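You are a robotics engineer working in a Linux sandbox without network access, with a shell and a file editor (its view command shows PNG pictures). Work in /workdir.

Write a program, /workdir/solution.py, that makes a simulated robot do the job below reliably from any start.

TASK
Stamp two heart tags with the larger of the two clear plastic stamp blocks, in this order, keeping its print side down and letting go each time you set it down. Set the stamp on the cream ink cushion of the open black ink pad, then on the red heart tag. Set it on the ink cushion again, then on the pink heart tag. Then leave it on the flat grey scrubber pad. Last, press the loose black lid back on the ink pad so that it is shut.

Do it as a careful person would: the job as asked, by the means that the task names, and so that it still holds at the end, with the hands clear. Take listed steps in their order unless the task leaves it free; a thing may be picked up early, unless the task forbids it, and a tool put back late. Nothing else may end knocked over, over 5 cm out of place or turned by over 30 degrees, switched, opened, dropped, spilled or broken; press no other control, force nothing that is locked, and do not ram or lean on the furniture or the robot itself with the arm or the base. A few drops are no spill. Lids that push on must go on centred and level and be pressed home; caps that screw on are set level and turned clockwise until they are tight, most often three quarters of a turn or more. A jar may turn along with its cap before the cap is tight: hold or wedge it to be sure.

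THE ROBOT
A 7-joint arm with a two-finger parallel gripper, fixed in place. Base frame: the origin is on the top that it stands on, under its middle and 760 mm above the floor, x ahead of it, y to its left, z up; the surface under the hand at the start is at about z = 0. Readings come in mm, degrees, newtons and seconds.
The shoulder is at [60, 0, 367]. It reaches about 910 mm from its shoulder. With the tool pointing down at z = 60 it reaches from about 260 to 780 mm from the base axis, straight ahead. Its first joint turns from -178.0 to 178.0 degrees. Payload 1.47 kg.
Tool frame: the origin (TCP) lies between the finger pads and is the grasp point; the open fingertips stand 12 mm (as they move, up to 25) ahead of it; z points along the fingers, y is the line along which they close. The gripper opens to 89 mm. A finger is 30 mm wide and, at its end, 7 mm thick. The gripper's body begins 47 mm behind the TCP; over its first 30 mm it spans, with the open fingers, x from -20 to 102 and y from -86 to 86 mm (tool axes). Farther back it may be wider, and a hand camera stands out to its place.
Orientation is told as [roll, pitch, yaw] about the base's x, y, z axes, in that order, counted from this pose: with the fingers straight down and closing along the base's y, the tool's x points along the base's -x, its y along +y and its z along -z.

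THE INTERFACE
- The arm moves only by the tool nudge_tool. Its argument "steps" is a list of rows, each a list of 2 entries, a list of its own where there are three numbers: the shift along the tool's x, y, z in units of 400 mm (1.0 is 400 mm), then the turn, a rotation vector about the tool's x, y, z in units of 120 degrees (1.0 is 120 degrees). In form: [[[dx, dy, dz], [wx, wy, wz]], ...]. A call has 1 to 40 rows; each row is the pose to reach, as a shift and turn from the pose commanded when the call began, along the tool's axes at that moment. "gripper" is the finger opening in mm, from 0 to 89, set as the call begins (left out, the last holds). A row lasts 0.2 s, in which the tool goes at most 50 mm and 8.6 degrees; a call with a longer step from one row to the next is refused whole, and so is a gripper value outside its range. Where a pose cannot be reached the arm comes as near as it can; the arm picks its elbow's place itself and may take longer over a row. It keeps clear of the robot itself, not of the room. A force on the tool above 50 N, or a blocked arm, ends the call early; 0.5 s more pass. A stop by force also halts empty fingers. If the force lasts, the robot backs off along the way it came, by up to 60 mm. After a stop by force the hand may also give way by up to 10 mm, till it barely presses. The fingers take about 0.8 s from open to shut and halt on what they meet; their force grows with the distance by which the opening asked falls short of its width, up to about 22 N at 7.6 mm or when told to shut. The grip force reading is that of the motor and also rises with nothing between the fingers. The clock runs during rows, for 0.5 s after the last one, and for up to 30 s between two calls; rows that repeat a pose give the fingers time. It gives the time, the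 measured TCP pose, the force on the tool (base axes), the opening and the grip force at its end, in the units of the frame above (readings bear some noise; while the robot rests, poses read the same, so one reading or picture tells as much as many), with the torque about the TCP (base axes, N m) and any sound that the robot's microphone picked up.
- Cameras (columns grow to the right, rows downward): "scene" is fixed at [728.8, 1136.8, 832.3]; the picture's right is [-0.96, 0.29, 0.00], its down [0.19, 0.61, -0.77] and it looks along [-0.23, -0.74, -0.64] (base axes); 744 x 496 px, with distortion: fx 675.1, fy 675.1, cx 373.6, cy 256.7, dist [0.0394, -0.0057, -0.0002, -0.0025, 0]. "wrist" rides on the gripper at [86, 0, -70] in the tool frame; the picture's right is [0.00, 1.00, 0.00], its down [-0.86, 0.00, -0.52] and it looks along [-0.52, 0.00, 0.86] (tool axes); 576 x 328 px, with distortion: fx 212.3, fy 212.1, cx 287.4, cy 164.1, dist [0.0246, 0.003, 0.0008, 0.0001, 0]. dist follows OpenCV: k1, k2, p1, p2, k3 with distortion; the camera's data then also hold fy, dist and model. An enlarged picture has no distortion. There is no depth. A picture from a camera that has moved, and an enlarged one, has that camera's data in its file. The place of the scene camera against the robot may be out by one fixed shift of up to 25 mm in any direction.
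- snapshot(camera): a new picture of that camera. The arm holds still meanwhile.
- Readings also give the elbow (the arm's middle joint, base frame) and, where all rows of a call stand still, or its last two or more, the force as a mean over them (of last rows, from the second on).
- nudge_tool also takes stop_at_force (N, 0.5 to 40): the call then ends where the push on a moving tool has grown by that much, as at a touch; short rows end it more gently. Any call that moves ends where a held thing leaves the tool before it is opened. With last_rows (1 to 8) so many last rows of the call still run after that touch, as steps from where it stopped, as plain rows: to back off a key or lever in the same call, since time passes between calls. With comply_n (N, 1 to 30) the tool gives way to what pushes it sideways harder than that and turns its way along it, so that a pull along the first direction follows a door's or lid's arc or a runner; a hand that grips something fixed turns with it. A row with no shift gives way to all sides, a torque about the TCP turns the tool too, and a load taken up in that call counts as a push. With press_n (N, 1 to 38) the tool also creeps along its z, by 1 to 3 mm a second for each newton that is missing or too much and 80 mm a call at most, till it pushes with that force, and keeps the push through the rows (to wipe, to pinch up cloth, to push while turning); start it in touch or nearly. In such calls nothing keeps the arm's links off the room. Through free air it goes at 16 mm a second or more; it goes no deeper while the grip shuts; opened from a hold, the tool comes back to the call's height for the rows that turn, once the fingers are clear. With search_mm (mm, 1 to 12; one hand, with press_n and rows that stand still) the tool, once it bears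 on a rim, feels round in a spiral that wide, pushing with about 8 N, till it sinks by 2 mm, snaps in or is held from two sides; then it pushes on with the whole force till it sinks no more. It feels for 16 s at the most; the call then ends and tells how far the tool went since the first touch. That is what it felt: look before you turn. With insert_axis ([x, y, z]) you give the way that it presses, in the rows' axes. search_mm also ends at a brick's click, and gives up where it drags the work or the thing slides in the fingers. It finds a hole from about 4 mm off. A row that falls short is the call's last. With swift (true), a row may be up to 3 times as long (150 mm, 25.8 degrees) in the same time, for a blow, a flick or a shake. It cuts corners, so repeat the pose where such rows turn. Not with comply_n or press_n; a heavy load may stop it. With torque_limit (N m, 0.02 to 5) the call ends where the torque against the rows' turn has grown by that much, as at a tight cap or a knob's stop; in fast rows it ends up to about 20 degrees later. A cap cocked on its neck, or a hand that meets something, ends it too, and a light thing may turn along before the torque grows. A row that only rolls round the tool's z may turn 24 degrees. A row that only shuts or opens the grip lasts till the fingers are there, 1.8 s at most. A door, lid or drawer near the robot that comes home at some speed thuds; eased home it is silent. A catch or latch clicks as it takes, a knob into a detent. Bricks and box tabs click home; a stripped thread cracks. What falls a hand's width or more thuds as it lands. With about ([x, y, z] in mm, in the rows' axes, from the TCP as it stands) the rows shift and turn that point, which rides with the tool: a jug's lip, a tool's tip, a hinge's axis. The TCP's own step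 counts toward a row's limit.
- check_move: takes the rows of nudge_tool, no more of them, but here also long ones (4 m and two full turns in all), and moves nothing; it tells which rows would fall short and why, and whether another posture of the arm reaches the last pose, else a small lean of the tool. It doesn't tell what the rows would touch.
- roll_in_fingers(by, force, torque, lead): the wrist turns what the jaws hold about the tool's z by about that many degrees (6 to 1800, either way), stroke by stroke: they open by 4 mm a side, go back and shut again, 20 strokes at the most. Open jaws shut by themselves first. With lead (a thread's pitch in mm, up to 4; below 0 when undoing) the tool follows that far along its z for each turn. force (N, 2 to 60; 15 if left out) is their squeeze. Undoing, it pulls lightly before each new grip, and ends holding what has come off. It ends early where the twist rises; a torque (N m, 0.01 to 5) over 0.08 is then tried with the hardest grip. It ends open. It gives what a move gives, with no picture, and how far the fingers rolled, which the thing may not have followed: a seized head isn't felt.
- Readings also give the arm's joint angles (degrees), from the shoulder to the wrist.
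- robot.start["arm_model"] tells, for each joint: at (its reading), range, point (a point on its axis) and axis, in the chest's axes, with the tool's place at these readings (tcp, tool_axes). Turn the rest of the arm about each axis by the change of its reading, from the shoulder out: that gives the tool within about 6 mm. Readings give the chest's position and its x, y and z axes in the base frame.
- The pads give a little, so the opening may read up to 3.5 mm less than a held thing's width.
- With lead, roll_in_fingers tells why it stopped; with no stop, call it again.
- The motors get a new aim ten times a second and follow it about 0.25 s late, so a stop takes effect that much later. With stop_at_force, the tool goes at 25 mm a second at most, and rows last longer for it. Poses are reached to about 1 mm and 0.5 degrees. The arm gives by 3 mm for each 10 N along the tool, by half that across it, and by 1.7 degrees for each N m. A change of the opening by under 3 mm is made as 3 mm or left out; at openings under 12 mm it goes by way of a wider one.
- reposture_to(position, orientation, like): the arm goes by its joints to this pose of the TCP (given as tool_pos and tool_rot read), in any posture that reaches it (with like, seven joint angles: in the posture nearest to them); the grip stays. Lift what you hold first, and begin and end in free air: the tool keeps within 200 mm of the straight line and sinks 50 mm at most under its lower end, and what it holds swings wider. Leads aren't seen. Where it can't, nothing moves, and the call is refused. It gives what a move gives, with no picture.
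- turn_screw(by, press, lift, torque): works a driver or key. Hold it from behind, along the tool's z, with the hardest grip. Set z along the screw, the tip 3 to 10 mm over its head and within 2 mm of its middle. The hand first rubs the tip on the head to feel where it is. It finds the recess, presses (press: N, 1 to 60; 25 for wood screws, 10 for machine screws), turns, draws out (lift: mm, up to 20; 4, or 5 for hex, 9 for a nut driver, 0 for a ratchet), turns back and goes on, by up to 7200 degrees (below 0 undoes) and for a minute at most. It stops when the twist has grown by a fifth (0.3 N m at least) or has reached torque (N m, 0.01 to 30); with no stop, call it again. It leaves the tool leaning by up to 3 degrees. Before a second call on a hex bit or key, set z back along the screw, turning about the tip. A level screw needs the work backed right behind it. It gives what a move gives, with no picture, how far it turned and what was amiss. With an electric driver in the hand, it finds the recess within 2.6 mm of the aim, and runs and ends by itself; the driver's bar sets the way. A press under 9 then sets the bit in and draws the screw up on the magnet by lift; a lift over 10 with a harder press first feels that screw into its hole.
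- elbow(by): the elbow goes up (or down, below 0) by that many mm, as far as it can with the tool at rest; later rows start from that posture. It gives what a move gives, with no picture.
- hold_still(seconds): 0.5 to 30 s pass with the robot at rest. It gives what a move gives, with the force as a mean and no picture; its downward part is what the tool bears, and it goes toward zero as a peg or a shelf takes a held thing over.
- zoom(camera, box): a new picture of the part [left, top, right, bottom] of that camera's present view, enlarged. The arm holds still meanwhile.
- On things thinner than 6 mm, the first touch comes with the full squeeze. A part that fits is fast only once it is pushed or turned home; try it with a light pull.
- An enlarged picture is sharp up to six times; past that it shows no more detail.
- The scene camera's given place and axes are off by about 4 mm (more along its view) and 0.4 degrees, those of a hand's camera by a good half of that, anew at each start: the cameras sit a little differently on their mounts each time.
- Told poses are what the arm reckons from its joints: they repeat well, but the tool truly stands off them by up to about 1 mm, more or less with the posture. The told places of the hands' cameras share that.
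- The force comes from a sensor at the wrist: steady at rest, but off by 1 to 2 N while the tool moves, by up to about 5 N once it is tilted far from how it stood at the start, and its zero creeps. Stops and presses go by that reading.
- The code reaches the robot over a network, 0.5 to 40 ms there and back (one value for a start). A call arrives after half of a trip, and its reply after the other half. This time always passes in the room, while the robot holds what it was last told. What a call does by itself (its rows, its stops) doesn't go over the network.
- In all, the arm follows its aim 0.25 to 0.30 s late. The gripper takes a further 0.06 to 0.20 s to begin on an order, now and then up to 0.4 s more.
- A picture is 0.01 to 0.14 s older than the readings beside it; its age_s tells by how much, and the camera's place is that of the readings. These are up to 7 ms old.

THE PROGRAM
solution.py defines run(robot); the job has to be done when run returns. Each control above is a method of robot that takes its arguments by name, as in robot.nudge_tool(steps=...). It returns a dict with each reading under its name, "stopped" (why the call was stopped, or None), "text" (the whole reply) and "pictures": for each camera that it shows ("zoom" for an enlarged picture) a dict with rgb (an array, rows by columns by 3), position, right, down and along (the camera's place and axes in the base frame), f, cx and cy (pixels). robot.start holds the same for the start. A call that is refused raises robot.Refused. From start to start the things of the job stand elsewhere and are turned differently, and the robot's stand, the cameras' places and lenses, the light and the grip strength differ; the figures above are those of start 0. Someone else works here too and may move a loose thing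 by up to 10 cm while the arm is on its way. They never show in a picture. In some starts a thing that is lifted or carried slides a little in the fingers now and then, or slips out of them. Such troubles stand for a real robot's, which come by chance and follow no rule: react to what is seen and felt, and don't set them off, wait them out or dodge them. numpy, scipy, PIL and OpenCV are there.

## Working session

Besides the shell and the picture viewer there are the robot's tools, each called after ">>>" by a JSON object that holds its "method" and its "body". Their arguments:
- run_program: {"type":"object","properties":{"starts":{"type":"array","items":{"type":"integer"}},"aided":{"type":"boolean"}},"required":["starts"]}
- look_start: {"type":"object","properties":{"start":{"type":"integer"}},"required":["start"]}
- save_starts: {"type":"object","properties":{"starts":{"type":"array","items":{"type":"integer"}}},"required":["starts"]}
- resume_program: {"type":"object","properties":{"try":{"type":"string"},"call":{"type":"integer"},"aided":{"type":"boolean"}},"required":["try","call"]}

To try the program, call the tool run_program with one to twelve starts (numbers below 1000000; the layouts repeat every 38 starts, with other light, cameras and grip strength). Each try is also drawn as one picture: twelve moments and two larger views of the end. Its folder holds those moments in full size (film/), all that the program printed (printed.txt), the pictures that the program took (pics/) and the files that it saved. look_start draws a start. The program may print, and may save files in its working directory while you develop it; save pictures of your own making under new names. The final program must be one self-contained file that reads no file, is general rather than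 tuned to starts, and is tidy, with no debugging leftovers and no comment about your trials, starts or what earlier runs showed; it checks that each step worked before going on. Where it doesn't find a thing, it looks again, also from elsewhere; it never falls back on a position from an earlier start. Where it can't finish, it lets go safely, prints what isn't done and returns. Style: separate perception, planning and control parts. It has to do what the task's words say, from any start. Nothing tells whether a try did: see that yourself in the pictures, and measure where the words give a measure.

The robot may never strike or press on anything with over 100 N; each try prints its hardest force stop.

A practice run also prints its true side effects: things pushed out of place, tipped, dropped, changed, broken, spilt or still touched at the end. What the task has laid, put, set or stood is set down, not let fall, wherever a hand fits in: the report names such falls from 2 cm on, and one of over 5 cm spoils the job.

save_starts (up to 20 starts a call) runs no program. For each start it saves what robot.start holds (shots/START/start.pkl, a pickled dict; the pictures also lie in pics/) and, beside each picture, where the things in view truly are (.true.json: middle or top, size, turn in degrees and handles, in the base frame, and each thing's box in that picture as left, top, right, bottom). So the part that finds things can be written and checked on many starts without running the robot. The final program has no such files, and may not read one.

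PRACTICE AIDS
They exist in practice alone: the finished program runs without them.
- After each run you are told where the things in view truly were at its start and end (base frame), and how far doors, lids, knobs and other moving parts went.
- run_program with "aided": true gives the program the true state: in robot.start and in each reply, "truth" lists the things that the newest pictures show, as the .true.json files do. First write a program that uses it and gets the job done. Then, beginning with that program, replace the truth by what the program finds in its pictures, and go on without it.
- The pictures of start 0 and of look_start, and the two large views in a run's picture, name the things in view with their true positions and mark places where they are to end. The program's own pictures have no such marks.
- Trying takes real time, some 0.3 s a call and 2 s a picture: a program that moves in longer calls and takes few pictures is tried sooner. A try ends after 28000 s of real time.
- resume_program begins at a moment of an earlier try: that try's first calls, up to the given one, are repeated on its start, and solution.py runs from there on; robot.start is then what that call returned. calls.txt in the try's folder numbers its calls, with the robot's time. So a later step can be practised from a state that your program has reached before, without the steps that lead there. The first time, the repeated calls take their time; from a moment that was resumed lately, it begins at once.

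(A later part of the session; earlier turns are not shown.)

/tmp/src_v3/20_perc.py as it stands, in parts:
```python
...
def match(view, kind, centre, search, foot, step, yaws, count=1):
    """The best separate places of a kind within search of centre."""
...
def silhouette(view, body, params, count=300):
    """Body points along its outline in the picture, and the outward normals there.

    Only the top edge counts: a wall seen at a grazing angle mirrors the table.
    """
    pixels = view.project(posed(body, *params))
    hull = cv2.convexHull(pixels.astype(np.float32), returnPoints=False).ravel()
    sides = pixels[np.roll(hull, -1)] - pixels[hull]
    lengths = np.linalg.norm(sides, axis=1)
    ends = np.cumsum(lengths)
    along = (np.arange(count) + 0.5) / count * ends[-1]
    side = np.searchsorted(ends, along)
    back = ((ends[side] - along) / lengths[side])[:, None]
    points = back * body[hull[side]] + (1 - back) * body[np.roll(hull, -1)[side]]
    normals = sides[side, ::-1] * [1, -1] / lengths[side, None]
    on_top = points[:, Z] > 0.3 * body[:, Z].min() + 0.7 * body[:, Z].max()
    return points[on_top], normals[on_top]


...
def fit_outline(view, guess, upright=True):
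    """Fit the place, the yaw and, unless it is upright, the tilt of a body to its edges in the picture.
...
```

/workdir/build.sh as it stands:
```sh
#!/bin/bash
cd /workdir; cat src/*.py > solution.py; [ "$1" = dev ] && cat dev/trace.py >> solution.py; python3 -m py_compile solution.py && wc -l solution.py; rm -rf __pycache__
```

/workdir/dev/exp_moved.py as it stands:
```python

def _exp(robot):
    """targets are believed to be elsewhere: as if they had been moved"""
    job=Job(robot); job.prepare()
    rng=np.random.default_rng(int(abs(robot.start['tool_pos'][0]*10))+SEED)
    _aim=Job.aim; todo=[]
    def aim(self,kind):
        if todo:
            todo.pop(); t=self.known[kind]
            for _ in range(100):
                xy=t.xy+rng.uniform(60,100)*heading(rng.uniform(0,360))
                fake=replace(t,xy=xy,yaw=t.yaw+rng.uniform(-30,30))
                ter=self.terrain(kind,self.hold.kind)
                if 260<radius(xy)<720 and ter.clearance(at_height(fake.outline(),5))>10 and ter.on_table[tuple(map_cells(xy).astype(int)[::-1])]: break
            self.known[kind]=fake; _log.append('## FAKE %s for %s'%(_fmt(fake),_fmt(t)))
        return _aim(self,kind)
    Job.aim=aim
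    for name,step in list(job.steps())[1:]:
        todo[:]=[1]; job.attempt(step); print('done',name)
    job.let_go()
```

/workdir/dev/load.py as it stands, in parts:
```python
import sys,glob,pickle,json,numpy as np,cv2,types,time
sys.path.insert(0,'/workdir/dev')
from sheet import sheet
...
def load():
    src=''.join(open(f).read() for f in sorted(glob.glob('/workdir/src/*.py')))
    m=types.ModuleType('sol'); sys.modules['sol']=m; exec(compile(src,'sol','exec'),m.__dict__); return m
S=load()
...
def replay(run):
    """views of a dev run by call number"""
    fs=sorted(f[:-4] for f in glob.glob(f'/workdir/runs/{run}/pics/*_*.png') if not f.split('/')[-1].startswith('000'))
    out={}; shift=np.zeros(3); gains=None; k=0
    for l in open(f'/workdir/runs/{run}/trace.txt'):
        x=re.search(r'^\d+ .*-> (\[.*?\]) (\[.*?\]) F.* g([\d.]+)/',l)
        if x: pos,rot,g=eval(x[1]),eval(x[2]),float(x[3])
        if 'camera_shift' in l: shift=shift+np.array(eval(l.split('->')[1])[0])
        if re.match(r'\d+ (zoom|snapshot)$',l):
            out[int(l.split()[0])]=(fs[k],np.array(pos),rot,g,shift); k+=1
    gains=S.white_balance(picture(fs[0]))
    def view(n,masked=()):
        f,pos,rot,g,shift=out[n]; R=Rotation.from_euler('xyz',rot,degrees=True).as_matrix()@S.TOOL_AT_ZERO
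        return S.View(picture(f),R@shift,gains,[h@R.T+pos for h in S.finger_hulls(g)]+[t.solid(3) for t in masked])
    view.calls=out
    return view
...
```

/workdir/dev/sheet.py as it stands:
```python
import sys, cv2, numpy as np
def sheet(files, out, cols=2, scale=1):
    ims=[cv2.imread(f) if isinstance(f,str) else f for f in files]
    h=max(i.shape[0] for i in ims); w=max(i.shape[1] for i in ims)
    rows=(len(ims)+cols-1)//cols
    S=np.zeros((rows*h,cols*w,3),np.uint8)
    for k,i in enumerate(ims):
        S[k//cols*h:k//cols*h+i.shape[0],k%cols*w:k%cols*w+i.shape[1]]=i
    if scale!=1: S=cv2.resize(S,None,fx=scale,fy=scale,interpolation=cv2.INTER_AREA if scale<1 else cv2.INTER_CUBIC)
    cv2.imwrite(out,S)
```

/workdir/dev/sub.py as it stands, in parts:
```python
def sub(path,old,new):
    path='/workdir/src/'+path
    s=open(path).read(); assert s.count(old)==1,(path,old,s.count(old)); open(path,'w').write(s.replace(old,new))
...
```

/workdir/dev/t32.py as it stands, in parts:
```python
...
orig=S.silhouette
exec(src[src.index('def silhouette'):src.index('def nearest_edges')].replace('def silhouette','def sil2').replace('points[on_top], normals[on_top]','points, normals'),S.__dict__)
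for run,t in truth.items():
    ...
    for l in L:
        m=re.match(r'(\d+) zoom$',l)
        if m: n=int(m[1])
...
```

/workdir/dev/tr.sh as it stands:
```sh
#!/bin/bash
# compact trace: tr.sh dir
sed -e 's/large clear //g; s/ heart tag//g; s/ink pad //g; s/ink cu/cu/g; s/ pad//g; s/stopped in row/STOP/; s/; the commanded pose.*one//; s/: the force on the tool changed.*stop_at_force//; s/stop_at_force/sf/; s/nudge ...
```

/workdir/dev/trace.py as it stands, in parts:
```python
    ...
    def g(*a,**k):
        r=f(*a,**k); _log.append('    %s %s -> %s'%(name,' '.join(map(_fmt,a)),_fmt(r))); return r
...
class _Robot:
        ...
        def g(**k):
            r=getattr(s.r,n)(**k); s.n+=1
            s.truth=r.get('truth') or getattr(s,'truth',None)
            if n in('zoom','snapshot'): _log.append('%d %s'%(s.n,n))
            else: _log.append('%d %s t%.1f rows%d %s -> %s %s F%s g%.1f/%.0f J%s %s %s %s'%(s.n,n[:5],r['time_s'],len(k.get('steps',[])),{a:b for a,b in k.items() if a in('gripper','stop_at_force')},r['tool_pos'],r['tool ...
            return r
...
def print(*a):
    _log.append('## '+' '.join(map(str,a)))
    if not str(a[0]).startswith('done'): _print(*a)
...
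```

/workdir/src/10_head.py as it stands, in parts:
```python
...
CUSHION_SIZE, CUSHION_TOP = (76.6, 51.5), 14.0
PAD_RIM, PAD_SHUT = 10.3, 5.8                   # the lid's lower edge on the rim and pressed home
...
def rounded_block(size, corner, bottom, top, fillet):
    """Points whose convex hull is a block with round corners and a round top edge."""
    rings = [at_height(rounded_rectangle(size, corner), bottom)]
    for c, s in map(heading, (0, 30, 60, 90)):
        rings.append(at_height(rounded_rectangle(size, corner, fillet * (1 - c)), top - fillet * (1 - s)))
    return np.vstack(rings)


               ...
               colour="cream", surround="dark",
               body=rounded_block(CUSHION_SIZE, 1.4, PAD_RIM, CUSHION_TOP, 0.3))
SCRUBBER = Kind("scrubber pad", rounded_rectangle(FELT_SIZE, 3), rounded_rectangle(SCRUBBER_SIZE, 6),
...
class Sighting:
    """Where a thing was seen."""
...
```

```bash
cd /workdir && cat > dev/t33.py <<'E'
from load import *
import re,os
from dataclasses import replace
src=''.join(open(f).read() for f in sorted(glob.glob('/workdir/src/*.py')))
orig=S.silhouette
exec(src[src.index('def silhouette'):src.index('def nearest_edges')].replace('def silhouette','def sil2').replace('points[on_top], normals[on_top]','points, normals'),S.__dict__)
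for d in sorted(glob.glob('/workdir/runs/01[03]_*')+glob.glob('/workdir/runs/009_*')):
    run=d.split('/')[-1]; L=open(d+'/trace.txt').read().split('\n'); case=None; lid=None
    for l in L:
        m=re.match(r'(\d+) zoom$',l)
        if m: n=int(m[1])
        m=re.match(r'\s+held .*-> \(?ink pad lid\[(\S+) (\S+) f(\S+) y(\S+)',l)
        if m: lid=S.Sighting(S.LID,np.array([float(m[1]),float(m[2])]),float(m[3]),float(m[4]))
        m=re.match(r'\s+measure\s+ink cushion.*-> ink cushion\[(\S+) (\S+) f(\S+) y(\S+) s(\S+)\]',l)
        if m and lid and float(m[5])>.5: case=(n,S.Sighting(S.CUSHION,np.array([float(m[1]),float(m[2])]),float(m[3]),float(m[4])),lid)
    if not case: continue
    R=replay(run); n,g,lid=case; v=R(n,[lid]); o=[]
    for name,sil,bottom in (('old',orig,10.3),('all',S.sil2,10.3),('all',S.sil2,11),('all',S.sil2,11.7)):
        S.silhouette=sil; K=replace(S.CUSHION,body=S.rounded_block(S.CUSHION_SIZE,1.4,bottom,14,0.3))
        f=S.fit_outline(v,replace(g,kind=K)); u=g.xy-lid.xy; u/=np.linalg.norm(u)
        o.append('%5.1f %5.1f f%4.1f s%.2f'%((f.xy-g.xy)@u,np.cross(u,f.xy-g.xy),f.foot,f.score))
    print(run.ljust(12),' | '.join(o))
E
cd dev && python3 t33.py 2>&1 | grep -v -i deprec | grep -v 'o.append'
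```

```text
009_start10    0.0  -0.0 f 1.6 s1.00 |   0.0  -0.0 f 1.6 s1.00 |   0.0  -0.0 f 1.6 s1.00 |   0.0  -0.0 f 1.6 s1.00
009_start13   -0.0   0.0 f 1.1 s1.00 |  -0.0   0.0 f 1.1 s1.00 |  -0.0   0.0 f 1.1 s1.00 |  -0.0   0.0 f 1.1 s1.00
009_start14    0.0   0.0 f 0.9 s1.00 |   0.0   0.0 f 0.9 s1.00 |   0.0   0.0 f 0.9 s1.00 |   0.0   0.0 f 0.9 s1.00
009_start15   -0.0  -0.1 f-0.5 s1.00 |  -0.0  -0.1 f-0.5 s1.00 |  -0.0  -0.1 f-0.5 s1.00 |  -0.0  -0.1 f-0.5 s1.00
009_start16    0.1   0.1 f 0.5 s1.00 |  -0.2   0.1 f 0.5 s1.00 |  -0.1   0.1 f 0.5 s1.00 |  -0.0   0.1 f 0.5 s1.00
009_start17    0.0   0.0 f 1.1 s1.00 |   0.0   0.0 f 1.1 s1.00 |   0.0   0.0 f 1.1 s1.00 |   0.0   0.0 f 1.1 s1.00
009_start2    -0.1  -0.0 f 0.6 s1.00 |  -0.1  -0.0 f 0.6 s1.00 |  -0.1  -0.0 f 0.6 s1.00 |  -0.1  -0.0 f 0.6 s1.00
009_start4     0.0  -0.0 f 1.4 s1.00 |   0.0  -0.0 f 1.4 s1.00 |   0.0  -0.0 f 1.4 s1.00 |   0.0  -0.0 f 1.4 s1.00
009_start6    -0.0  -0.0 f 0.2 s1.00 |  -0.0  -0.0 f 0.2 s1.00 |  -0.0  -0.0 f 0.2 s1.00 |  -0.0  -0.0 f 0.2 s1.00
009_start7     0.1   0.1 f 1.0 s1.00 |   0.1   0.1 f 1.0 s1.00 |   0.1   0.1 f 1.0 s1.00 |   0.1   0.1 f 1.0 s1.00
009_start9    -0.0   0.0 f 0.2 s1.00 |  -0.0   0.0 f 0.2 s1.00 |  -0.0   0.0 f 0.2 s1.00 |  -0.0   0.0 f 0.2 s1.00
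010_start1    -0.0   0.0 f 0.4 s1.00 |  -0.4  -0.1 f 0.4 s0.91 |  -0.1  -0.0 f 0.4 s0.90 |   0.1  -0.0 f 0.4 s0.90
010_start18   -0.0  -0.1 f 1.2 s1.00 |  -0.0  -0.1 f 1.2 s1.00 |  -0.0  -0.1 f 1.2 s1.00 |  -0.0  -0.1 f 1.2 s1.00
010_start19    0.1  -0.0 f 1.2 s1.00 |   0.1  -0.0 f 1.2 s1.00 |   0.1  -0.0 f 1.2 s1.00 |   0.1  -0.0 f 1.2 s1.00
010_start20    0.0  -0.0 f 1.5 s1.00 |   0.0  -0.0 f 1.5 s1.00 |   0.0  -0.0 f 1.5 s1.00 |   0.0  -0.0 f 1.5 s1.00
010_start22    0.1   0.0 f 0.9 s1.00 |   0.1   0.0 f 0.9 s1.00 |   0.1   0.0 f 0.9 s1.00 |   0.1   0.0 f 0.9 s1.00
010_start23    0.1  -0.0 f 0.4 s1.00 |   0.1  -0.0 f 0.4 s1.00 |   0.1  -0.0 f 0.4 s1.00 |   0.1  -0.0 f 0.4 s1.00
010_start25   -0.1  -0.0 f 1.0 s1.00 |  -0.1  -0.0 f 1.0 s1.00 |  -0.1  -0.0 f 1.0 s1.00 |  -0.1  -0.0 f 1.0 s1.00
010_start39   -0.1   0.0 f 0.4 s1.00 |  -0.4  -0.0 f 0.5 s0.98 |  -0.2  -0.0 f 0.5 s0.98 |   0.0  -0.0 f 0.4 s0.98
013_start11   -0.0   0.0 f 0.4 s1.00 |  -0.0   0.0 f 0.4 s1.00 |  -0.0   0.0 f 0.4 s1.00 |  -0.0   0.0 f 0.4 s1.00
013_start12   -0.0   0.0 f 0.3 s1.00 |  -0.0   0.0 f 0.3 s1.00 |  -0.0   0.0 f 0.3 s1.00 |  -0.0   0.0 f 0.3 s1.00
013_start21   -0.0   0.0 f 2.2 s1.00 |  -0.0   0.0 f 2.2 s1.00 |  -0.0   0.0 f 2.2 s1.00 |  -0.0   0.0 f 2.2 s1.00
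013_start3    -0.0   0.0 f-0.2 s1.00 |  -0.0   0.0 f-0.2 s1.00 |  -0.0   0.0 f-0.2 s1.00 |  -0.0   0.0 f-0.2 s1.00
013_start5    -0.0   0.1 f 0.9 s1.00 |  -0.4   0.1 f 0.9 s1.00 |  -0.2   0.1 f 0.9 s1.00 |  -0.0   0.0 f 0.9 s1.00
```

```bash
cd /workdir && cat > /tmp/e2.py <<'E'
import sys; sys.path.insert(0,'/workdir/dev')
from sub import *
sub('10_head.py','rounded_block(CUSHION_SIZE, 1.4, PAD_RIM, CUSHION_TOP, 0.3)','rounded_block(CUSHION_SIZE, 1.4, CUSHION_TOP - 2.5, CUSHION_TOP, 0.3)')
sub('20_perc.py','''    on_top = points[:, Z] > 0.3 * body[:, Z].min() + 0.7 * body[:, Z].max()
''','''    on_top = points[:, Z] > body[:, Z].max() - 3.3
''')
sub('20_perc.py','Only the top edge counts: a wall seen at a grazing angle mirrors the table.','Only the top few millimetres count: a wall seen at a grazing angle mirrors the table.')
E
python3 /tmp/e2.py; dev/tr.sh 013_start5 170 | sed -n '/done set the stamp on the scr/,$p' | cut -c1-175 | head -70
```

```text
## done set the stamp on the scrubber
304 t362.8 rows5 {'gripper': 83.0} -> [286.7 363.5 107.8] [0.0 -0.1 -123.5] F[-0.4 -0.3 -0.1] g82.8/0 J[41 17 15 137 -10 25 9] 
 plan_grasp lid[254.3 141.4 f0.0 y45.0 s0.82] cushion[609.5 468.9 f1.4 y168.5 s0.77] -> (44.96,-15)
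305 t365.3 rows10 -> [253.5 142.5 95.2] [0.2 -15.0 -135.1] F[-0.1 -0.3 0.0] g82.8/0 J[26 1 10 162 -4 31 -3] 
 measure lid [254.3 141.4] 30.00 0.00 -> lid[254.5 141.5 f0.8 y44.8 s0.74]
307 t366.8 rows4 -> [254.5 141.3 61.2] [-0.3 -15.0 -135.2] F[-0.6 0.3 0.0] g82.8/0 J[26 10 9 161 -9 23 0] 
308 t368.0 rows3 -> [254.3 141.3 46.4] [0.3 -14.9 -135.3] F[-0.5 0.2 -0.1] g82.8/0 J[27 14 7 160 -13 20 2] 
309 t369.7 rows4 {'sf': 6.0} -> [254.7 141.2 26.4] [0.3 -14.9 -135.4] F[0.0 -0.3 0.1] g82.8/0 J[29 19 4 159 -16 16 5] 
 measure lid [254.5 141.5] 40.00 0.78 -> lid[255.5 142.4 f2.0 y44.8 s0.68]
311 t371.8 rows5 {'gripper': 50.0} -> [254.7 141.2 26.4] [0.3 -14.9 -135.4] F[-0.3 -0.1 0.4] g64.8/25 J[29 19 4 159 -16 16 5] 
## FAKE cushion[623.4 379.2 f1.4 y189.9 s0.77] for cushion[609.5 468.9 f1.4 y168.5 s0.77]
## attempt 1: the cushion needs another grasp
312 t373.4 rows5 -> [254.8 141.5 55.8] [-0.2 -14.9 -135.2] F[-0.2 -0.7 -0.6] g64.8/25 J[26 11 8 161 -10 22 0] 
313 t376.6 rows19 {'sf': 3.0} -> [254.5 141.4 26.4] [-0.2 -14.8 -135.2] F[0.2 -0.2 0.1] g64.8/25 J[28 19 5 159 -15 16 4] STOP 11: the force on the tool changed by as much
314 t378.6 rows5 {'gripper': 83.0} -> [254.5 141.4 26.3] [-0.2 -14.8 -135.2] F[0.1 0.0 0.1] g83.1/0 J[28 19 5 159 -15 16 4] 
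315 t380.1 rows5 -> [254.4 142.0 96.6] [-0.2 -14.8 -135.2] F[-0.2 0.3 -0.3] g83.1/0 J[24 0 12 162 -3 31 -4] 
 plan_grasp lid[254.5 141.5 f0.8 y44.8 s0.00] cushion[623.4 379.2 f1.4 y189.9 s0.77] -> (44.80,0)
316 t381.6 rows5 -> [254.8 141.4 93.2] [0.0 -0.3 -135.2] F[-0.1 0.6 0.0] g83.1/0 J[26 -4 11 174 5 10 -12] 
 measure lid [254.5 141.5] 30.00 0.78 -> lid[254.5 141.2 f0.8 y44.7 s0.80]
318 t383.1 rows4 -> [254.7 140.6 58.2] [0.1 -0.1 -135.2] F[-0.3 0.4 -0.3] g83.1/0 J[32 8 -2 172 -20 0 5] 
319 t384.3 rows3 -> [254.6 141.6 42.7] [0.1 -0.1 -135.2] F[-0.2 0.4 -0.2] g83.1/0 J[38 14 -8 171 -20 -5 5] 
320 t386.0 rows3 {'sf': 6.0} -> [254.2 141.1 23.5] [0.0 0.3 -135.2] F[-0.4 0.3 0.0] g83.1/0 J[41 21 -10 169 -18 -12 5] 
 measure lid [254.5 141.2] 40.00 0.83 -> lid[255.3 142.0 f2.0 y44.7 s0.77]
322 t388.1 rows5 {'gripper': 50.0} -> [254.1 141.1 23.7] [0.0 0.3 -135.2] F[-0.4 0.1 0.0] g64.8/25 J[41 21 -10 169 -18 -12 5] 
323 t393.7 rows25 -> [573.5 371.0 53.0] [0.0 0.1 -169.8] F[-0.5 0.6 -0.3] g64.8/25 J[35 53 0 83 0 42 25] 
 held lid[573.8 371.1 f30.1 y10.2 s0.00] -> lid[574.6 371.1 f31.7 y10.1 t0.1,0.3 s1.00]
 measure cushion [623.4 379.2] 30.00 1.40 -> cushion[621.6 411.6 f1.4 y91.5 s0.04]
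 measure cushion [611.4 469.2] 20.00 0.00 -> cushion[609.6 469.9 f1.2 y168.1 s0.65]
## attempt 2: the cushion needs another grasp
328 t399.5 rows24 -> [252.7 141.9 51.2] [0.1 0.3 -135.7] F[-0.1 0.3 -0.1] g64.8/25 J[37 11 -5 172 -14 -4 2] 
329 t402.5 rows19 {'sf': 3.0} -> [252.6 141.6 23.6] [0.1 0.4 -135.7] F[-0.3 -0.2 0.6] g64.8/25 J[40 21 -7 170 -12 -12 1] STOP 10: the force on the tool changed by as much
330 t404.4 rows5 {'gripper': 83.0} -> [252.6 141.6 23.6] [0.1 0.4 -135.7] F[-0.2 0.0 0.0] g83.1/0 J[40 21 -7 170 -12 -12 1] 
331 t406.0 rows5 -> [252.6 141.8 93.1] [0.1 0.4 -135.7] F[-0.3 0.3 0.0] g83.1/0 J[19 -5 20 175 10 9 -14] 
 plan_grasp lid[253.6 142.4 f0.8 y44.2 s0.00] cushion[609.6 469.9 f1.2 y168.1 s0.65] -> (44.21,-15)
332 t407.5 rows5 -> [253.9 142.4 96.8] [0.2 -15.2 -135.8] F[-0.4 0.3 -0.4] g83.1/0 J[14 0 22 162 -4 32 -3] 
 measure lid [253.6 142.4] 30.00 0.83 -> lid[253.4 142.2 f0.9 y44.1 s0.75]
334 t409.1 rows4 -> [253.3 142.7 61.5] [-0.4 -14.7 -135.6] F[-0.7 -0.2 -0.4] g83.1/0 J[15 10 19 161 -14 23 3] 
335 t410.2 rows3 -> [253.0 141.8 46.2] [0.2 -15.2 -135.8] F[-0.2 0.7 -0.3] g83.1/0 J[17 15 15 160 -19 21 8] 
336 t411.9 rows3 {'sf': 6.0} -> [253.3 141.5 26.9] [0.2 -15.2 -135.8] F[-0.4 0.3 -0.1] g83.1/0 J[20 20 11 158 -24 17 11] 
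 measure lid [253.4 142.2] 40.00 0.95 -> lid[254.5 143.2 f2.0 y44.1 s0.69]
338 t414.0 rows5 {'gripper': 50.0} -> [253.3 141.5 27.0] [0.2 -15.2 -135.8] F[-0.2 0.1 0.3] g64.8/25 J[20 20 11 158 -24 17 11] 
339 t420.6 rows30 -> [645.6 462.1 57.6] [0.1 -15.3 -12.0] F[-0.2 0.4 -0.5] g64.8/24 J[31 78 26 43 -45 57 -109] 
 held lid[645.1 462.3 f31.5 y168.0 s0.00] -> lid[644.8 463.3 f29.3 y167.7 t0.6,2.3 s0.93]
 measure cushion [609.6 469.9] 30.00 1.15 -> cushion[608.2 469.9 f0.9 y168.3 s0.69]
342 t422.2 rows4 -> [607.4 468.7 58.0] [0.0 -17.5 -11.6] F[0.1 0.1 -0.4] g64.8/25 J[30 69 24 60 -49 50 -99] 
343 t423.3 rows3 -> [608.7 469.9 47.9] [-0.2 -17.9 -11.0] F[0.2 0.1 -0.4] g64.8/25 J[30 70 24 59 -49 50 -99] 
344 t424.4 rows3 -> [607.5 468.7 47.6] [0.1 -17.5 -11.6] F[0.4 0.4 -0.8] g64.8/25 J[30 70 24 60 -49 50 -99] 
345 t425.6 rows3 -> [607.4 468.7 48.5] [0.1 -17.5 -11.1] F[0.3 0.0 -0.6] g64.8/25 J[30 70 24 60 -49 49 -99] 
346 t429.5 rows21 {'sf': 11.0} -> [609.0 469.6 36.2] [0.1 -17.4 -11.1] F[0.2 0.0 0.9] g64.8/25 J[30 72 23 58 -49 49 -99] STOP 17: the force on the tool changed by as much
347 t431.4 rows5 {'gripper': 83.0} -> [608.3 468.9 36.3] [-0.2 -17.9 -11.0] F[0.3 -0.1 -0.6] g83.1/0 J[31 71 23 58 -49 49 -99] 
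348 t433.0 rows5 -> [608.5 468.2 106.0] [-0.2 -17.9 -11.0] F[0.4 0.3 -0.4] g83.1/0 J[29 63 25 63 -47 53 -101] 
 measure lid [609.2 470.6] 30.00 6.70 -> lid[608.8 469.4 f6.5 y168.7 s0.73]
 measure cushion [608.2 469.9] 30.00 0.90 -> cushion[531.1 428.8 f0.9 y74.0 s0.00]
## done shut the ink
352 t435.3 rows5 {'gripper': 89.0} -> [608.5 468.2 105.8] [-0.2 -17.9 -11.0] F[0.4 0.2 0.0] g88.8/0 J[29 63 25 63 -47 53 -101] 
353 t436.2 rows2 -> [608.3 468.2 135.5] [-0.1 -17.9 -11.0] F[0.5 -0.1 -0.7] g88.8/0 J[29 60 26 64 -46 55 -102] 
```

```bash
cd /workdir && ./build.sh dev; (echo "SEED=0"; cat dev/exp_moved.py) >> solution.py
cat > dev/res.py <<'E'
"""per-run summary from traces"""
import sys,glob,re
for d in sorted(glob.glob('/workdir/runs/%s_*'%sys.argv[1]),key=lambda d:int(d.split('start')[-1])):
    L=open(d+'/trace.txt').read().split('\n')
    ev=[l[3:].strip().replace('the move was stopped: stopped in ','').split(';')[0] for l in L if l.startswith('##') and not l.startswith('## done') and 'FAKE' not in l]
    done=sum(l.startswith('## done') for l in L); snaps=sum('snap' in l.split('J[')[-1] for l in L if 'J[' in l)
    print(d.split('/')[-1],'done',done,'snaps',snaps,'pics',sum(bool(re.match(r'\d+ (zoom|snapshot)$',l)) for l in L),ev)
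E
```

```text
1317 solution.py
```

>>> {"method": "run_program", "body": {"starts": [5,8,21,24,26], "aided": true}}

```text
start 5: the program ran to its end; ended at 308 s after 254 calls; force stops 0; side effects: none; picture: runs/014_start5/film.png
truly, at the start (base frame, mm): large clear stamp middle [524.0, 103.0, 10.0], turned 44.0 degrees; watermark ink pad middle [610.0, 468.0, 7.0], turned -11.0 degrees; heart tag middle [643.0, 2.0, 3.0], turned -114.0 degrees; heart tag middle [502.0, 218.0, 3.0], turned -135.0 degrees; stamp scrubber middle [286.0, 362.0, 7.0], turned 92.0 degrees; right powder box latch middle [641.0, 115.0, 51.0], turned to -0.0 degrees (shut 0.0, open 100.0); heat tool switch middle [460.0, -3.0, 32.0], turned to -0.0 degrees (shut 0.0, open -22.0); powder box lid middle [670.0, 203.0, 55.0], turned -108.0 degrees; craft mat middle [601.0, 35.0, 2.0], turned -135.0 degrees; heat tool middle [468.0, -43.0, 32.0], turned -35.0 degrees; embossing powder box middle [670.0, 203.0, 29.0], turned -108.0 degrees; wire stand middle [522.0, -81.0, 13.0], turned to -0.0 degrees (shut 0.0, open 62.0); left powder box latch middle [699.0, 291.0, 51.0], turned to -0.0 degrees (shut 0.0, open 100.0); cross-lock tweezers middle [436.0, -140.0, 10.0], turned -51.0 degrees; tweezer arm middle [419.0, -132.0, 8.0], turned to -0.0 degrees (shut 0.0, open 4.0); ink pad lid middle [255.0, 141.0, 6.0], turned -135.0 degrees
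truly, at the end (base frame, mm): large clear stamp middle [287.0, 365.0, 21.0], turned 81.0 degrees; watermark ink pad middle [610.0, 468.0, 7.0], turned -12.0 degrees; heart tag middle [642.0, 2.0, 3.0], turned -114.0 degrees; heart tag middle [502.0, 218.0, 3.0], turned -135.0 degrees; stamp scrubber middle [286.0, 362.0, 7.0], turned 92.0 degrees; ink pad lid middle [610.0, 468.0, 12.0], turned -11.0 degrees; anti-static powder brush middle [715.0, 526.0, 15.0], turned -135.0 degrees; brush cap middle [737.0, 477.0, 11.0], turned -136.0 degrees; left powder box latch middle [699.0, 291.0, 51.0], turned to -0.0 degrees (shut 0.0, open 100.0); teaspoon middle [771.0, 346.0, 7.0], turned -43.0 degrees; powder tray middle [838.0, 392.0, 10.0], turned -49.0 degrees; powder box lid middle [670.0, 203.0, 55.0], turned -108.0 degrees; embossing powder box middle [670.0, 203.0, 29.0], turned -108.0 degrees; right powder box latch middle [641.0, 115.0, 51.0], turned to -0.0 degrees (shut 0.0, open 100.0); scrap paper middle [951.0, 491.0, 0.0], its own corners [[931.0, 580.0, 0.0], [861.0, 502.0, 0.0], [971.0, 403.0, 0.0], [1041.0, 481.0, 0.0]], 100% lying open; piece of twine middle [925.0, 656.0, 1.0]
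truly, parts that move: right powder box latch turns from 0 (shut) to 100 (open) degrees: -0 at the start, -0 to -0 on the way, -0 at the end; heat tool switch turns from 0 (shut) to -22 (open) degrees: -0 at the start, -0 to -0 on the way, -0 at the end; wire stand turns from 0 (shut) to 62 (open) degrees: -0 at the start, -0 to -0 on the way, -0 at the end; left powder box latch turns from 0 (shut) to 100 (open) degrees: -0 at the start, -0 to -0 on the way, -0 at the end; tweezer arm turns from 0 (shut) to 4 (open) degrees: -0 at the start, -0 to -0 on the way, -0 at the end
  attempt 1: the fingers missed the large clear stamp
  attempt 1: the ink cushion needs another grasp
  attempt 2: the ink cushion needs another grasp
  attempt 3: the ink cushion needs another grasp

start 8: the program ran to its end; ended at 263 s after 185 calls; force stops 0; side effects: none; picture: runs/014_start8/film.png
truly, at the start (base frame, mm): large clear stamp middle [587.0, 93.0, 10.0], turned -131.0 degrees; watermark ink pad middle [633.0, 475.0, 7.0], turned 90.0 degrees; heart tag middle [678.0, 38.0, 3.0], turned -114.0 degrees; heart tag middle [538.0, 254.0, 3.0], turned -135.0 degrees; stamp scrubber middle [428.0, 451.0, 7.0], turned -25.0 degrees; cross-lock tweezers middle [471.0, -104.0, 10.0], turned -51.0 degrees; tweezer arm middle [454.0, -96.0, 8.0], turned to -0.0 degrees (shut 0.0, open 4.0); wire stand middle [557.0, -46.0, 13.0], turned to -0.0 degrees (shut 0.0, open 62.0); heat tool middle [504.0, -8.0, 32.0], turned -35.0 degrees; gift tag middle [559.0, -233.0, 3.0], turned -129.0 degrees; gift tag middle [608.0, -205.0, 3.0], turned -143.0 degrees; heat tool switch middle [496.0, 32.0, 32.0], turned to -0.0 degrees (shut 0.0, open -22.0);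 heat tool cord middle [364.0, -227.0, 8.0]; joy stamp middle [693.0, -269.0, 12.0], turned -130.0 degrees; heart tag middle [729.0, -93.0, 3.0], turned -126.0 degrees; washi tape roll middle [640.0, -336.0, 8.0], turned -88.0 degrees
truly, at the end (base frame, mm): large clear stamp middle [430.0, 452.0, 21.0], turned -121.0 degrees; watermark ink pad middle [632.0, 476.0, 7.0], turned 90.0 degrees; heart tag middle [538.0, 254.0, 3.0], turned -135.0 degrees; stamp scrubber middle [428.0, 451.0, 7.0], turned -25.0 degrees; ink pad lid middle [632.0, 476.0, 12.0], turned -90.0 degrees; brush cap middle [773.0, 513.0, 11.0], turned -136.0 degrees; anti-static powder brush middle [750.0, 562.0, 15.0], turned -135.0 degrees; left powder box latch middle [735.0, 326.0, 51.0], turned to -0.0 degrees (shut 0.0, open 100.0); teaspoon middle [806.0, 382.0, 7.0], turned -43.0 degrees; powder box lid middle [706.0, 238.0, 55.0], turned -108.0 degrees; embossing powder box middle [706.0, 238.0, 29.0], turned -108.0 degrees; powder tray middle [873.0, 428.0, 10.0], turned -49.0 degrees; scrap paper middle [986.0, 527.0, 0.0], its own corners [[966.0, 615.0, 0.0], [896.0, 537.0, 0.0], [1006.0, 438.0, 0.0], [1076.0, 516.0, 0.0]], 100% lying open; piece of twine middle [960.0, 691.0, 1.0]; craft mat middle [636.0, 71.0, 2.0], turned -135.0 degrees; card front middle [1004.0, 297.0, 0.0], turned -131.0 degrees
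truly, parts that move: tweezer arm turns from 0 (shut) to 4 (open) degrees: -0 at the start, -0 to -0 on the way, -0 at the end; wire stand turns from 0 (shut) to 62 (open) degrees: -0 at the start, -0 to -0 on the way, -0 at the end; heat tool switch turns from 0 (shut) to -22 (open) degrees: -0 at the start, -0 to -0 on the way, -0 at the end; right powder box latch turns from 0 (shut) to 100 (open) degrees: -0 at the start, -0 to -0 on the way, -0 at the end; left powder box latch turns from 0 (shut) to 100 (open) degrees: -0 at the start, -0 to -0 on the way, -0 at the end
  attempt 1: the move was stopped: stopped in row 5: the held thing left the tool; the commanded pose is now the measured one
  attempt 2: the ink cushion needs another grasp

start 21: the program ran to its end; ended at 213 s after 169 calls; force stops 0; side effects: none; picture: runs/014_start21/film.png
truly, at the start (base frame, mm): large clear stamp middle [593.0, 93.0, 10.0], turned 9.0 degrees; watermark ink pad middle [384.0, 368.0, 7.0], turned 93.0 degrees; heart tag middle [678.0, 38.0, 3.0], turned -114.0 degrees; heart tag middle [538.0, 254.0, 3.0], turned -135.0 degrees; stamp scrubber middle [481.0, 525.0, 7.0], turned 60.0 degrees; ink pad lid middle [290.0, 177.0, 6.0], turned -135.0 degrees; heat tool switch middle [496.0, 32.0, 32.0], turned to -0.0 degrees (shut 0.0, open -22.0); heat tool middle [504.0, -8.0, 32.0], turned -35.0 degrees; right powder box latch middle [676.0, 150.0, 51.0], turned to -0.0 degrees (shut 0.0, open 100.0); powder box lid middle [706.0, 238.0, 55.0], turned -108.0 degrees
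truly, at the end (base frame, mm): large clear stamp middle [482.0, 524.0, 21.0], turned 15.0 degrees; watermark ink pad middle [383.0, 370.0, 7.0], turned 93.0 degrees; heart tag middle [678.0, 37.0, 3.0], turned -114.0 degrees; heart tag middle [538.0, 254.0, 3.0], turned -135.0 degrees; stamp scrubber middle [481.0, 525.0, 7.0], turned 60.0 degrees; ink pad lid middle [383.0, 370.0, 12.0], turned -87.0 degrees; powder box lid middle [706.0, 238.0, 55.0], turned -108.0 degrees; left powder box latch middle [735.0, 326.0, 51.0], turned to -0.0 degrees (shut 0.0, open 100.0); embossing powder box middle [706.0, 238.0, 29.0], turned -108.0 degrees; heat tool switch middle [496.0, 32.0, 32.0], turned to -0.0 degrees (shut 0.0, open -22.0); right powder box latch middle [676.0, 150.0, 51.0], turned to -0.0 degrees (shut 0.0, open 100.0); heat tool middle [504.0, -8.0, 32.0], turned -35.0 degrees; craft mat middle [636.0, 71.0, 2.0], turned -135.0 degrees; anti-static powder brush middle [750.0, 562.0, 15.0], turned -135.0 degrees; brush cap middle [773.0, 513.0, 11.0], turned -136.0 degrees
truly, parts that move: heat tool switch turns from 0 (shut) to -22 (open) degrees: -0 at the start, -0 to -0 on the way, -0 at the end; right powder box latch turns from 0 (shut) to 100 (open) degrees: -0 at the start, -0 to -0 on the way, -0 at the end; wire stand turns from 0 (shut) to 62 (open) degrees: -0 at the start, -0 to -0 on the way, -0 at the end; tweezer arm turns from 0 (shut) to 4 (open) degrees: -0 at the start, -0 to -0 on the way, -0 at the end; left powder box latch turns from 0 (shut) to 100 (open) degrees: -0 at the start, -0 to -0 on the way, -0 at the end

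start 24: the program ran to its end; ended at 196 s after 161 calls; force stops 0; side effects: none; picture: runs/014_start24/film.png
truly, at the start (base frame, mm): large clear stamp middle [590.0, 49.0, 10.0], turned -137.0 degrees; watermark ink pad middle [341.0, 457.0, 7.0], turned 30.0 degrees; heart tag middle [678.0, 38.0, 3.0], turned -114.0 degrees; heart tag middle [538.0, 254.0, 3.0], turned -135.0 degrees; stamp scrubber middle [549.0, 451.0, 7.0], turned 99.0 degrees; ink pad lid middle [290.0, 177.0, 6.0], turned -135.0 degrees; heat tool switch middle [496.0, 32.0, 32.0], turned to -0.0 degrees (shut 0.0, open -22.0); heat tool middle [504.0, -8.0, 32.0], turned -35.0 degrees; right powder box latch middle [676.0, 150.0, 51.0], turned to -0.0 degrees (shut 0.0, open 100.0); craft mat middle [636.0, 71.0, 2.0], turned -135.0 degrees; wire stand middle [557.0, -46.0, 13.0], turned to -0.0 degrees (shut 0.0, open 62.0); cross-lock tweezers middle [471.0, -104.0, 10.0], turned -51.0 degrees; tweezer arm middle [454.0, -96.0, 8.0], turned to -0.0 degrees (shut 0.0, open 4.0); powder box lid middle [706.0, 238.0, 55.0], turned -108.0 degrees; embossing powder box middle [706.0, 238.0, 29.0], turned -108.0 degrees; left powder box latch middle [735.0, 326.0, 51.0], turned to -0.0 degrees (shut 0.0, open 100.0)
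truly, at the end (base frame, mm): large clear stamp middle [551.0, 453.0, 21.0], turned -129.0 degrees; watermark ink pad middle [341.0, 458.0, 7.0], turned 30.0 degrees; heart tag middle [678.0, 38.0, 3.0], turned -114.0 degrees; heart tag middle [538.0, 254.0, 3.0], turned -135.0 degrees; stamp scrubber middle [549.0, 451.0, 7.0], turned 99.0 degrees; ink pad lid middle [341.0, 458.0, 12.0], turned -150.0 degrees; left powder box latch middle [735.0, 326.0, 51.0], turned to -0.0 degrees (shut 0.0, open 100.0); powder box lid middle [706.0, 238.0, 55.0], turned -108.0 degrees; anti-static powder brush middle [750.0, 562.0, 15.0], turned -135.0 degrees; embossing powder box middle [706.0, 238.0, 29.0], turned -108.0 degrees
truly, parts that move: heat tool switch turns from 0 (shut) to -22 (open) degrees: -0 at the start, -0 to -0 on the way, -0 at the end; right powder box latch turns from 0 (shut) to 100 (open) degrees: -0 at the start, -0 to -0 on the way, -0 at the end; wire stand turns from 0 (shut) to 62 (open) degrees: -0 at the start, -0 to -0 on the way, -0 at the end; tweezer arm turns from 0 (shut) to 4 (open) degrees: -0 at the start, -0 to -0 on the way, -0 at the end; left powder box latch turns from 0 (shut) to 100 (open) degrees: -0 at the start, -0 to -0 on the way, -0 at the end

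start 26: the program ran to its end; ended at 195 s after 170 calls; force stops 0; side effects: none; picture: runs/014_start26/film.png
truly, at the start (base frame, mm): large clear stamp middle [490.0, 196.0, 10.0], turned -129.0 degrees; watermark ink pad middle [595.0, 470.0, 7.0], turned -151.0 degrees; heart tag middle [678.0, 38.0, 3.0], turned -114.0 degrees; heart tag middle [538.0, 254.0, 3.0], turned -135.0 degrees; stamp scrubber middle [275.0, 319.0, 7.0], turned 54.0 degrees; right powder box latch middle [676.0, 150.0, 51.0], turned to -0.0 degrees (shut 0.0, open 100.0); powder box lid middle [706.0, 238.0, 55.0], turned -108.0 degrees; ink pad lid middle [290.0, 177.0, 6.0], turned -135.0 degrees; heat tool switch middle [496.0, 32.0, 32.0], turned to -0.0 degrees (shut 0.0, open -22.0); embossing powder box middle [706.0, 238.0, 29.0], turned -108.0 degrees; heat tool middle [504.0, -8.0, 32.0], turned -35.0 degrees; left powder box latch middle [735.0, 326.0, 51.0], turned to -0.0 degrees (shut 0.0, open 100.0); craft mat middle [636.0, 71.0, 2.0], turned -135.0 degrees; wire stand middle [557.0, -46.0, 13.0], turned to -0.0 degrees (shut 0.0, open 62.0); cross-lock tweezers middle [471.0, -104.0, 10.0], turned -51.0 degrees; tweezer arm middle [454.0, -96.0, 8.0], turned to -0.0 degrees (shut 0.0, open 4.0)
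truly, at the end (base frame, mm): large clear stamp middle [275.0, 321.0, 21.0], turned -102.0 degrees; watermark ink pad middle [596.0, 471.0, 7.0], turned -151.0 degrees; heart tag middle [678.0, 38.0, 3.0], turned -114.0 degrees; heart tag middle [538.0, 254.0, 3.0], turned -135.0 degrees; stamp scrubber middle [275.0, 319.0, 7.0], turned 54.0 degrees; ink pad lid middle [596.0, 471.0, 12.0], turned -151.0 degrees; left powder box latch middle [735.0, 326.0, 51.0], turned to -0.0 degrees (shut 0.0, open 100.0); anti-static powder brush middle [750.0, 562.0, 15.0], turned -135.0 degrees; brush cap middle [773.0, 513.0, 11.0], turned -136.0 degrees; powder box lid middle [706.0, 238.0, 55.0], turned -108.0 degrees; teaspoon middle [806.0, 382.0, 7.0], turned -43.0 degrees; embossing powder box middle [706.0, 238.0, 29.0], turned -108.0 degrees; powder tray middle [873.0, 428.0, 10.0], turned -49.0 degrees; right powder box latch middle [676.0, 150.0, 51.0], turned to -0.0 degrees (shut 0.0, open 100.0); craft mat middle [636.0, 71.0, 2.0], turned -135.0 degrees
truly, parts that move: right powder box latch turns from 0 (shut) to 100 (open) degrees: -0 at the start, -0 to -0 on the way, -0 at the end; heat tool switch turns from 0 (shut) to -22 (open) degrees: -0 at the start, -0 to -0 on the way, -0 at the end; left powder box latch turns from 0 (shut) to 100 (open) degrees: -0 at the start, -0 to -0 on the way, -0 at the end; wire stand turns from 0 (shut) to 62 (open) degrees: -0 at the start, -0 to -0 on the way, -0 at the end; tweezer arm turns from 0 (shut) to 4 (open) degrees: -0 at the start, -0 to -0 on the way, -0 at the end
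```

```bash
cd /workdir && dev/tr.sh 014_start5 170 | grep -B12 -A8 'missed' | cut -c1-150; echo ....; dev/tr.sh 014_start5 170 | sed -n '/done set the stamp on the scr/,$p' | grep -E 'plan_|##|held|measure cushion' | cut -c1-150; echo ....;  dev/tr.sh 014_start8 170 | grep -B25 -A3 'another grasp' | grep -E 'plan_|##|held|measure|STOP' | cut -c1-150
```

```text
32 t27.2 rows14 -> [256.6 117.0 135.1] [0.1 0.0 -83.8] F[-0.1 0.2 -0.7] g88.8/0 J[29 -22 1 177 1 25 -66] 
 measure lid [254.0 141.5] 30.00 2.91 -> lid[254.0 141.4 f2.9 y45.0 s0.81]
 camera_shift (arr,arr,arr) (lid[254.2 142.0 f2.9 y45.1 s0.82],lid[254.0 141.5 f2.9 y44.9 s0.83],lid[254.0 141.4 f2.9 y45.0 s0.81]) 0.00 -> ([0.2 0.2 
34 t29.1 rows5 {'gripper': 78.0} -> [256.6 117.0 135.1] [0.1 0.0 -83.8] F[-0.1 0.2 -0.5] g78.0/0 J[29 -22 1 177 1 25 -66] 
 plan_grasp stamp[520.1 104.3 f3.0 y0.0 s0.78] cushion[605.9 470.0 f0.0 y168.4 s0.83] -> (22.50,8)
35 t33.3 rows18 -> [520.0 104.0 98.8] [0.3 8.1 -157.5] F[-0.3 0.1 -0.1] g78.0/0 J[18 22 -5 135 10 14 -18] 
 measure stamp [520.1 104.3] 30.00 3.00 -> stamp[522.5 102.5 f3.0 y-2.2 s0.77]
37 t34.7 rows4 -> [522.6 103.0 63.1] [-0.1 8.1 -159.9] F[-0.1 -0.5 -0.4] g78.0/0 J[16 28 -2 133 13 10 -18] 
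38 t35.9 rows3 -> [522.8 102.0 48.9] [-0.2 7.9 -159.4] F[0.3 0.1 -0.3] g78.0/0 J[15 31 -1 132 13 8 -19] 
39 t37.0 rows3 -> [522.2 102.4 47.8] [0.3 8.1 -159.8] F[0.1 -0.2 -0.5] g78.0/0 J[16 31 -2 132 13 8 -18] 
40 t38.7 rows3 {'sf': 6.0} -> [522.2 102.7 27.5] [0.3 8.1 -159.9] F[-0.3 -0.1 -0.5] g78.0/0 J[15 34 -1 131 13 5 -19] 
42 t40.8 rows5 {'gripper': 50.0} -> [522.2 102.8 27.8] [0.2 8.1 -159.9] F[0.1 0.5 0.6] g50.1/0 J[15 34 -1 131 13 5 -19] 
## attempt 1: the fingers missed the stamp
43 t42.9 rows5 {'gripper': 89.0} -> [522.3 102.8 27.8] [0.2 8.1 -159.9] F[-0.1 0.0 -0.4] g88.8/0 J[15 34 -1 131 13 5 -19] 
44 t44.4 rows5 -> [522.1 102.0 135.2] [0.2 8.1 -159.9] F[0.1 0.4 0.0] g88.8/0 J[20 16 -7 135 8 20 -14] 
45 t46.2 rows5 {'gripper': 78.0} -> [522.4 102.1 135.4] [0.2 8.2 -159.9] F[0.4 0.0 -0.1] g78.0/0 J[20 16 -7 135 8 20 -14] 
 plan_grasp stamp[522.5 102.5 f3.0 y-2.2 s0.77] cushion[605.9 470.0 f0.0 y168.4 s0.83] -> (20.25,8)
46 t47.4 rows3 -> [522.2 103.0 97.6] [0.0 7.8 -159.9] F[0.2 0.0 -0.6] g78.0/0 J[18 22 -5 134 11 15 -16] 
 measure stamp [592.5 102.5] 50.00 3.00 -> stamp[595.5 103.7 f3.0 y20.2 s0.42]
 measure stamp [522.5 172.5] 50.00 3.00 -> stamp[551.3 147.3 f3.0 y24.8 s0.40]
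 measure stamp [592.5 32.5] 50.00 3.00 -> stamp[589.5 34.3 f3.0 y0.0 s0.73]
....
## done set the stamp on the scrubber
 plan_grasp lid[254.2 141.7 f0.0 y45.0 s0.81] cushion[609.0 468.5 f1.2 y168.5 s0.78] -> (44.96,-15)
## FAKE cushion[622.9 378.8 f1.2 y189.9 s0.78] for cushion[609.0 468.5 f1.2 y168.5 s0.78]
## attempt 1: the cushion needs another grasp
 plan_grasp lid[254.9 142.6 f0.8 y44.7 s0.00] cushion[622.9 378.8 f1.2 y189.9 s0.78] -> (44.70,4)
 held lid[570.8 369.2 f30.5 y10.0 s0.00] -> lid[571.6 369.4 f31.7 y9.6 t0.0,0.1 s1.00]
 measure cushion [622.9 378.8] 30.00 1.20 -> cushion[621.1 411.2 f1.2 y94.0 s0.04]
 measure cushion [610.9 468.8] 20.00 0.00 -> cushion[610.2 471.7 f-1.4 y168.1 s0.67]
## attempt 2: the cushion needs another grasp
 plan_grasp lid[253.1 144.4 f0.9 y44.1 s0.00] cushion[610.2 471.7 f-1.4 y168.1 s0.67] -> (44.09,-15)
 held lid[644.4 464.9 f28.0 y168.3 s0.00] -> lid[644.2 465.6 f25.3 y168.0 t0.7,2.6 s0.97]
 measure cushion [610.2 471.7] 30.00 -1.43 -> cushion[603.6 470.2 f-1.4 y168.5 s0.00]
 measure cushion [604.2 471.7] 20.00 0.00 -> cushion[603.0 470.8 f0.0 y168.5 s0.00]
 held lid[683.0 416.7 f30.3 y167.6 s0.00] -> lid[683.1 416.7 f30.0 y167.5 t-0.2,0.1 s0.98]
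 measure cushion [610.2 471.7] 30.00 -1.43 -> cushion[608.0 469.9 f0.1 y168.4 s0.73]
 held lid[639.7 464.1 f29.8 y168.4 s0.00] -> lid[639.8 463.8 f29.9 y168.4 t0.3,0.1 s0.90]
 measure cushion [608.0 469.9] 30.00 0.08 -> cushion[601.3 470.8 f0.5 y168.0 s0.60]
 held lid[633.0 463.7 f29.6 y168.0 s0.00] -> lid[634.1 463.7 f30.3 y167.9 t-1.4,-4.9 s0.83]
 measure cushion [601.3 470.8] 30.00 0.45 -> cushion[601.3 470.8 f0.5 y168.5 s0.42]
 measure cushion [601.3 470.8] 20.00 0.00 -> cushion[601.3 470.8 f0.0 y168.5 s0.42]
 held lid[673.7 419.4 f31.5 y167.6 s0.00] -> lid[673.5 419.5 f31.7 y167.8 t-0.3,-0.1 s0.99]
 measure cushion [601.3 470.8] 30.00 0.45 -> cushion[608.3 469.7 f0.6 y168.2 s0.59]
## attempt 3: the cushion needs another grasp
 plan_grasp lid[254.6 141.5 f0.8 y44.1 s0.00] cushion[608.3 469.7 f0.6 y168.2 s0.59] -> (44.13,-15)
 held lid[642.0 463.5 f31.9 y168.1 s0.00] -> lid[641.0 464.4 f32.7 y167.9 t0.2,0.5 s0.93]
 measure cushion [608.3 469.7] 30.00 0.59 -> cushion[608.3 469.3 f0.6 y168.2 s0.63]
 measure cushion [608.3 469.3] 30.00 0.64 -> cushion[535.7 407.2 f0.6 y164.0 s0.00]
## done shut the ink
....
 plan_grasp stamp[677.1 37.8 f3.3 y-3.4 s0.77] cushion[633.0 474.7 f1.1 y90.2 s0.86] -> (19.12,12)
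 measure stamp [677.1 37.8] 30.00 3.30 -> stamp[677.1 37.2 f3.3 y-4.5 s0.79]
 measure stamp [677.1 37.2] 40.00 3.30 -> stamp[675.3 37.2 f3.3 y-3.4 s0.77]
## FAKE cushion[557.5 452.6 f1.1 y76.5 s0.86] for cushion[633.0 474.7 f1.1 y90.2 s0.86]
81 t115.2 rows33 -> [624.8 65.9 56.4] [0.1 12.2 -158.9] F[-0.2 -0.5 0.6] g49.9/0 J[-36 53 42 109 -64 29 26] STOP 5: the held thing left the tool 
## attempt 1: the move was stopped: STOP 5: the held thing left the tool
 plan_grasp stamp[662.8 45.4 f3.0 y-3.9 s0.00] cushion[557.5 452.6 f1.1 y76.5 s0.86] -> (18.58,0)
 measure stamp [662.8 45.4] 30.00 3.00 -> stamp[654.4 49.0 f3.0 y37.5 s0.70]
 measure stamp [654.4 49.0] 40.00 3.00 -> stamp[652.0 49.0 f3.0 y38.6 s0.63]
 measure cushion [557.5 452.6] 30.00 1.12 -> cushion[587.5 464.6 f1.1 y-1.5 s0.02]
 measure cushion [632.5 476.6] 20.00 0.00 -> cushion[633.4 475.8 f1.5 y90.2 s0.82]
## attempt 2: the cushion needs another grasp
97 t146.0 rows19 {'sf': 3.0} -> [655.4 48.6 28.4] [-0.4 0.0 -164.8] F[0.0 0.0 0.7] g60.1/22 J[-29 62 41 90 -51 48 18] STOP 10: the force on the tool c
```

```bash
cd /workdir && grep -n -E 'zoom$|held|ink cushion|^[0-9]+ nudge' runs/014_start5/trace.txt | grep -v plan_ | sed -n '/attempt 2/,$p' | head -0; awk '/attempt 2: the ink cushion needs/{f=1} f' runs/014_start5/trace.txt | grep -E 'zoom$|held|fit_outline' | sed 's/ink pad //g; s/ink cu/cu/g' | cut -c1-150 | head -40
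```

```text
197 zoom
    fit_outline  lid[254.6 145.9 f0.9 y44.5 s0.76] -> lid[252.5 143.8 f0.8 y44.0 s1.00]
202 zoom
    fit_outline  lid[253.1 143.8 f0.8 y44.5 s0.68] -> lid[253.4 144.4 f2.0 y44.0 s1.00]
205 zoom
    fit_outline  lid[644.4 464.9 f28.0 y168.3 s0.00] -> lid[644.2 465.6 f25.3 y168.0 t0.7,2.6 s0.97]
    held  lid[644.4 464.9 f28.0 y168.3 s0.00] -> lid[644.2 465.6 f25.3 y168.0 t0.7,2.6 s0.97]
206 zoom
    fit_outline  cushion[603.6 470.2 f-1.4 y168.5 s0.72] -> cushion[601.3 470.6 f0.6 y168.1 s0.59]
208 zoom
    fit_outline  cushion[603.0 470.8 f0.0 y168.5 s0.68] -> cushion[601.3 470.8 f0.6 y168.2 s0.58]
210 zoom
    fit_outline  lid[683.0 416.7 f30.3 y167.6 s0.00] -> lid[683.1 416.7 f30.0 y167.5 t-0.2,0.1 s0.98]
    held  lid[683.0 416.7 f30.3 y167.6 s0.00] -> lid[683.1 416.7 f30.0 y167.5 t-0.2,0.1 s0.98]
211 zoom
    fit_outline  cushion[608.1 469.3 f-1.4 y170.0 s0.73] -> cushion[608.0 469.9 f0.1 y168.4 s1.00]
213 zoom
    fit_outline  lid[639.7 464.1 f29.8 y168.4 s0.00] -> lid[639.8 463.8 f29.9 y168.4 t0.3,0.1 s0.90]
    held  lid[639.7 464.1 f29.8 y168.4 s0.00] -> lid[639.8 463.8 f29.9 y168.4 t0.3,0.1 s0.90]
214 zoom
    fit_outline  cushion[602.9 470.8 f0.1 y168.5 s0.60] -> cushion[601.3 470.8 f0.5 y168.0 s0.65]
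219 zoom
    fit_outline  lid[633.0 463.7 f29.6 y168.0 s0.00] -> lid[634.1 463.7 f30.3 y167.9 t-1.4,-4.9 s0.83]
    held  lid[633.0 463.7 f29.6 y168.0 s0.00] -> lid[634.1 463.7 f30.3 y167.9 t-1.4,-4.9 s0.83]
220 zoom
222 zoom
224 zoom
    fit_outline  lid[673.7 419.4 f31.5 y167.6 s0.00] -> lid[673.5 419.5 f31.7 y167.8 t-0.3,-0.1 s0.99]
    held  lid[673.7 419.4 f31.5 y167.6 s0.00] -> lid[673.5 419.5 f31.7 y167.8 t-0.3,-0.1 s0.99]
225 zoom
    fit_outline  cushion[607.3 469.0 f0.5 y168.5 s0.59] -> cushion[608.3 469.7 f0.6 y168.2 s1.00]
231 zoom
    fit_outline  lid[255.2 143.6 f0.8 y44.5 s0.75] -> lid[253.0 141.5 f0.8 y44.3 s1.00]
237 zoom
    fit_outline  lid[253.6 142.1 f0.8 y44.5 s0.68] -> lid[253.8 142.1 f1.9 y44.3 s1.00]
240 zoom
    fit_outline  lid[642.0 463.5 f31.9 y168.1 s0.00] -> lid[641.0 464.4 f32.7 y167.9 t0.2,0.5 s0.93]
    held  lid[642.0 463.5 f31.9 y168.1 s0.00] -> lid[641.0 464.4 f32.7 y167.9 t0.2,0.5 s0.93]
241 zoom
    fit_outline  cushion[604.7 470.6 f0.6 y168.5 s0.63] -> cushion[608.3 469.3 f0.6 y168.2 s0.96]
```

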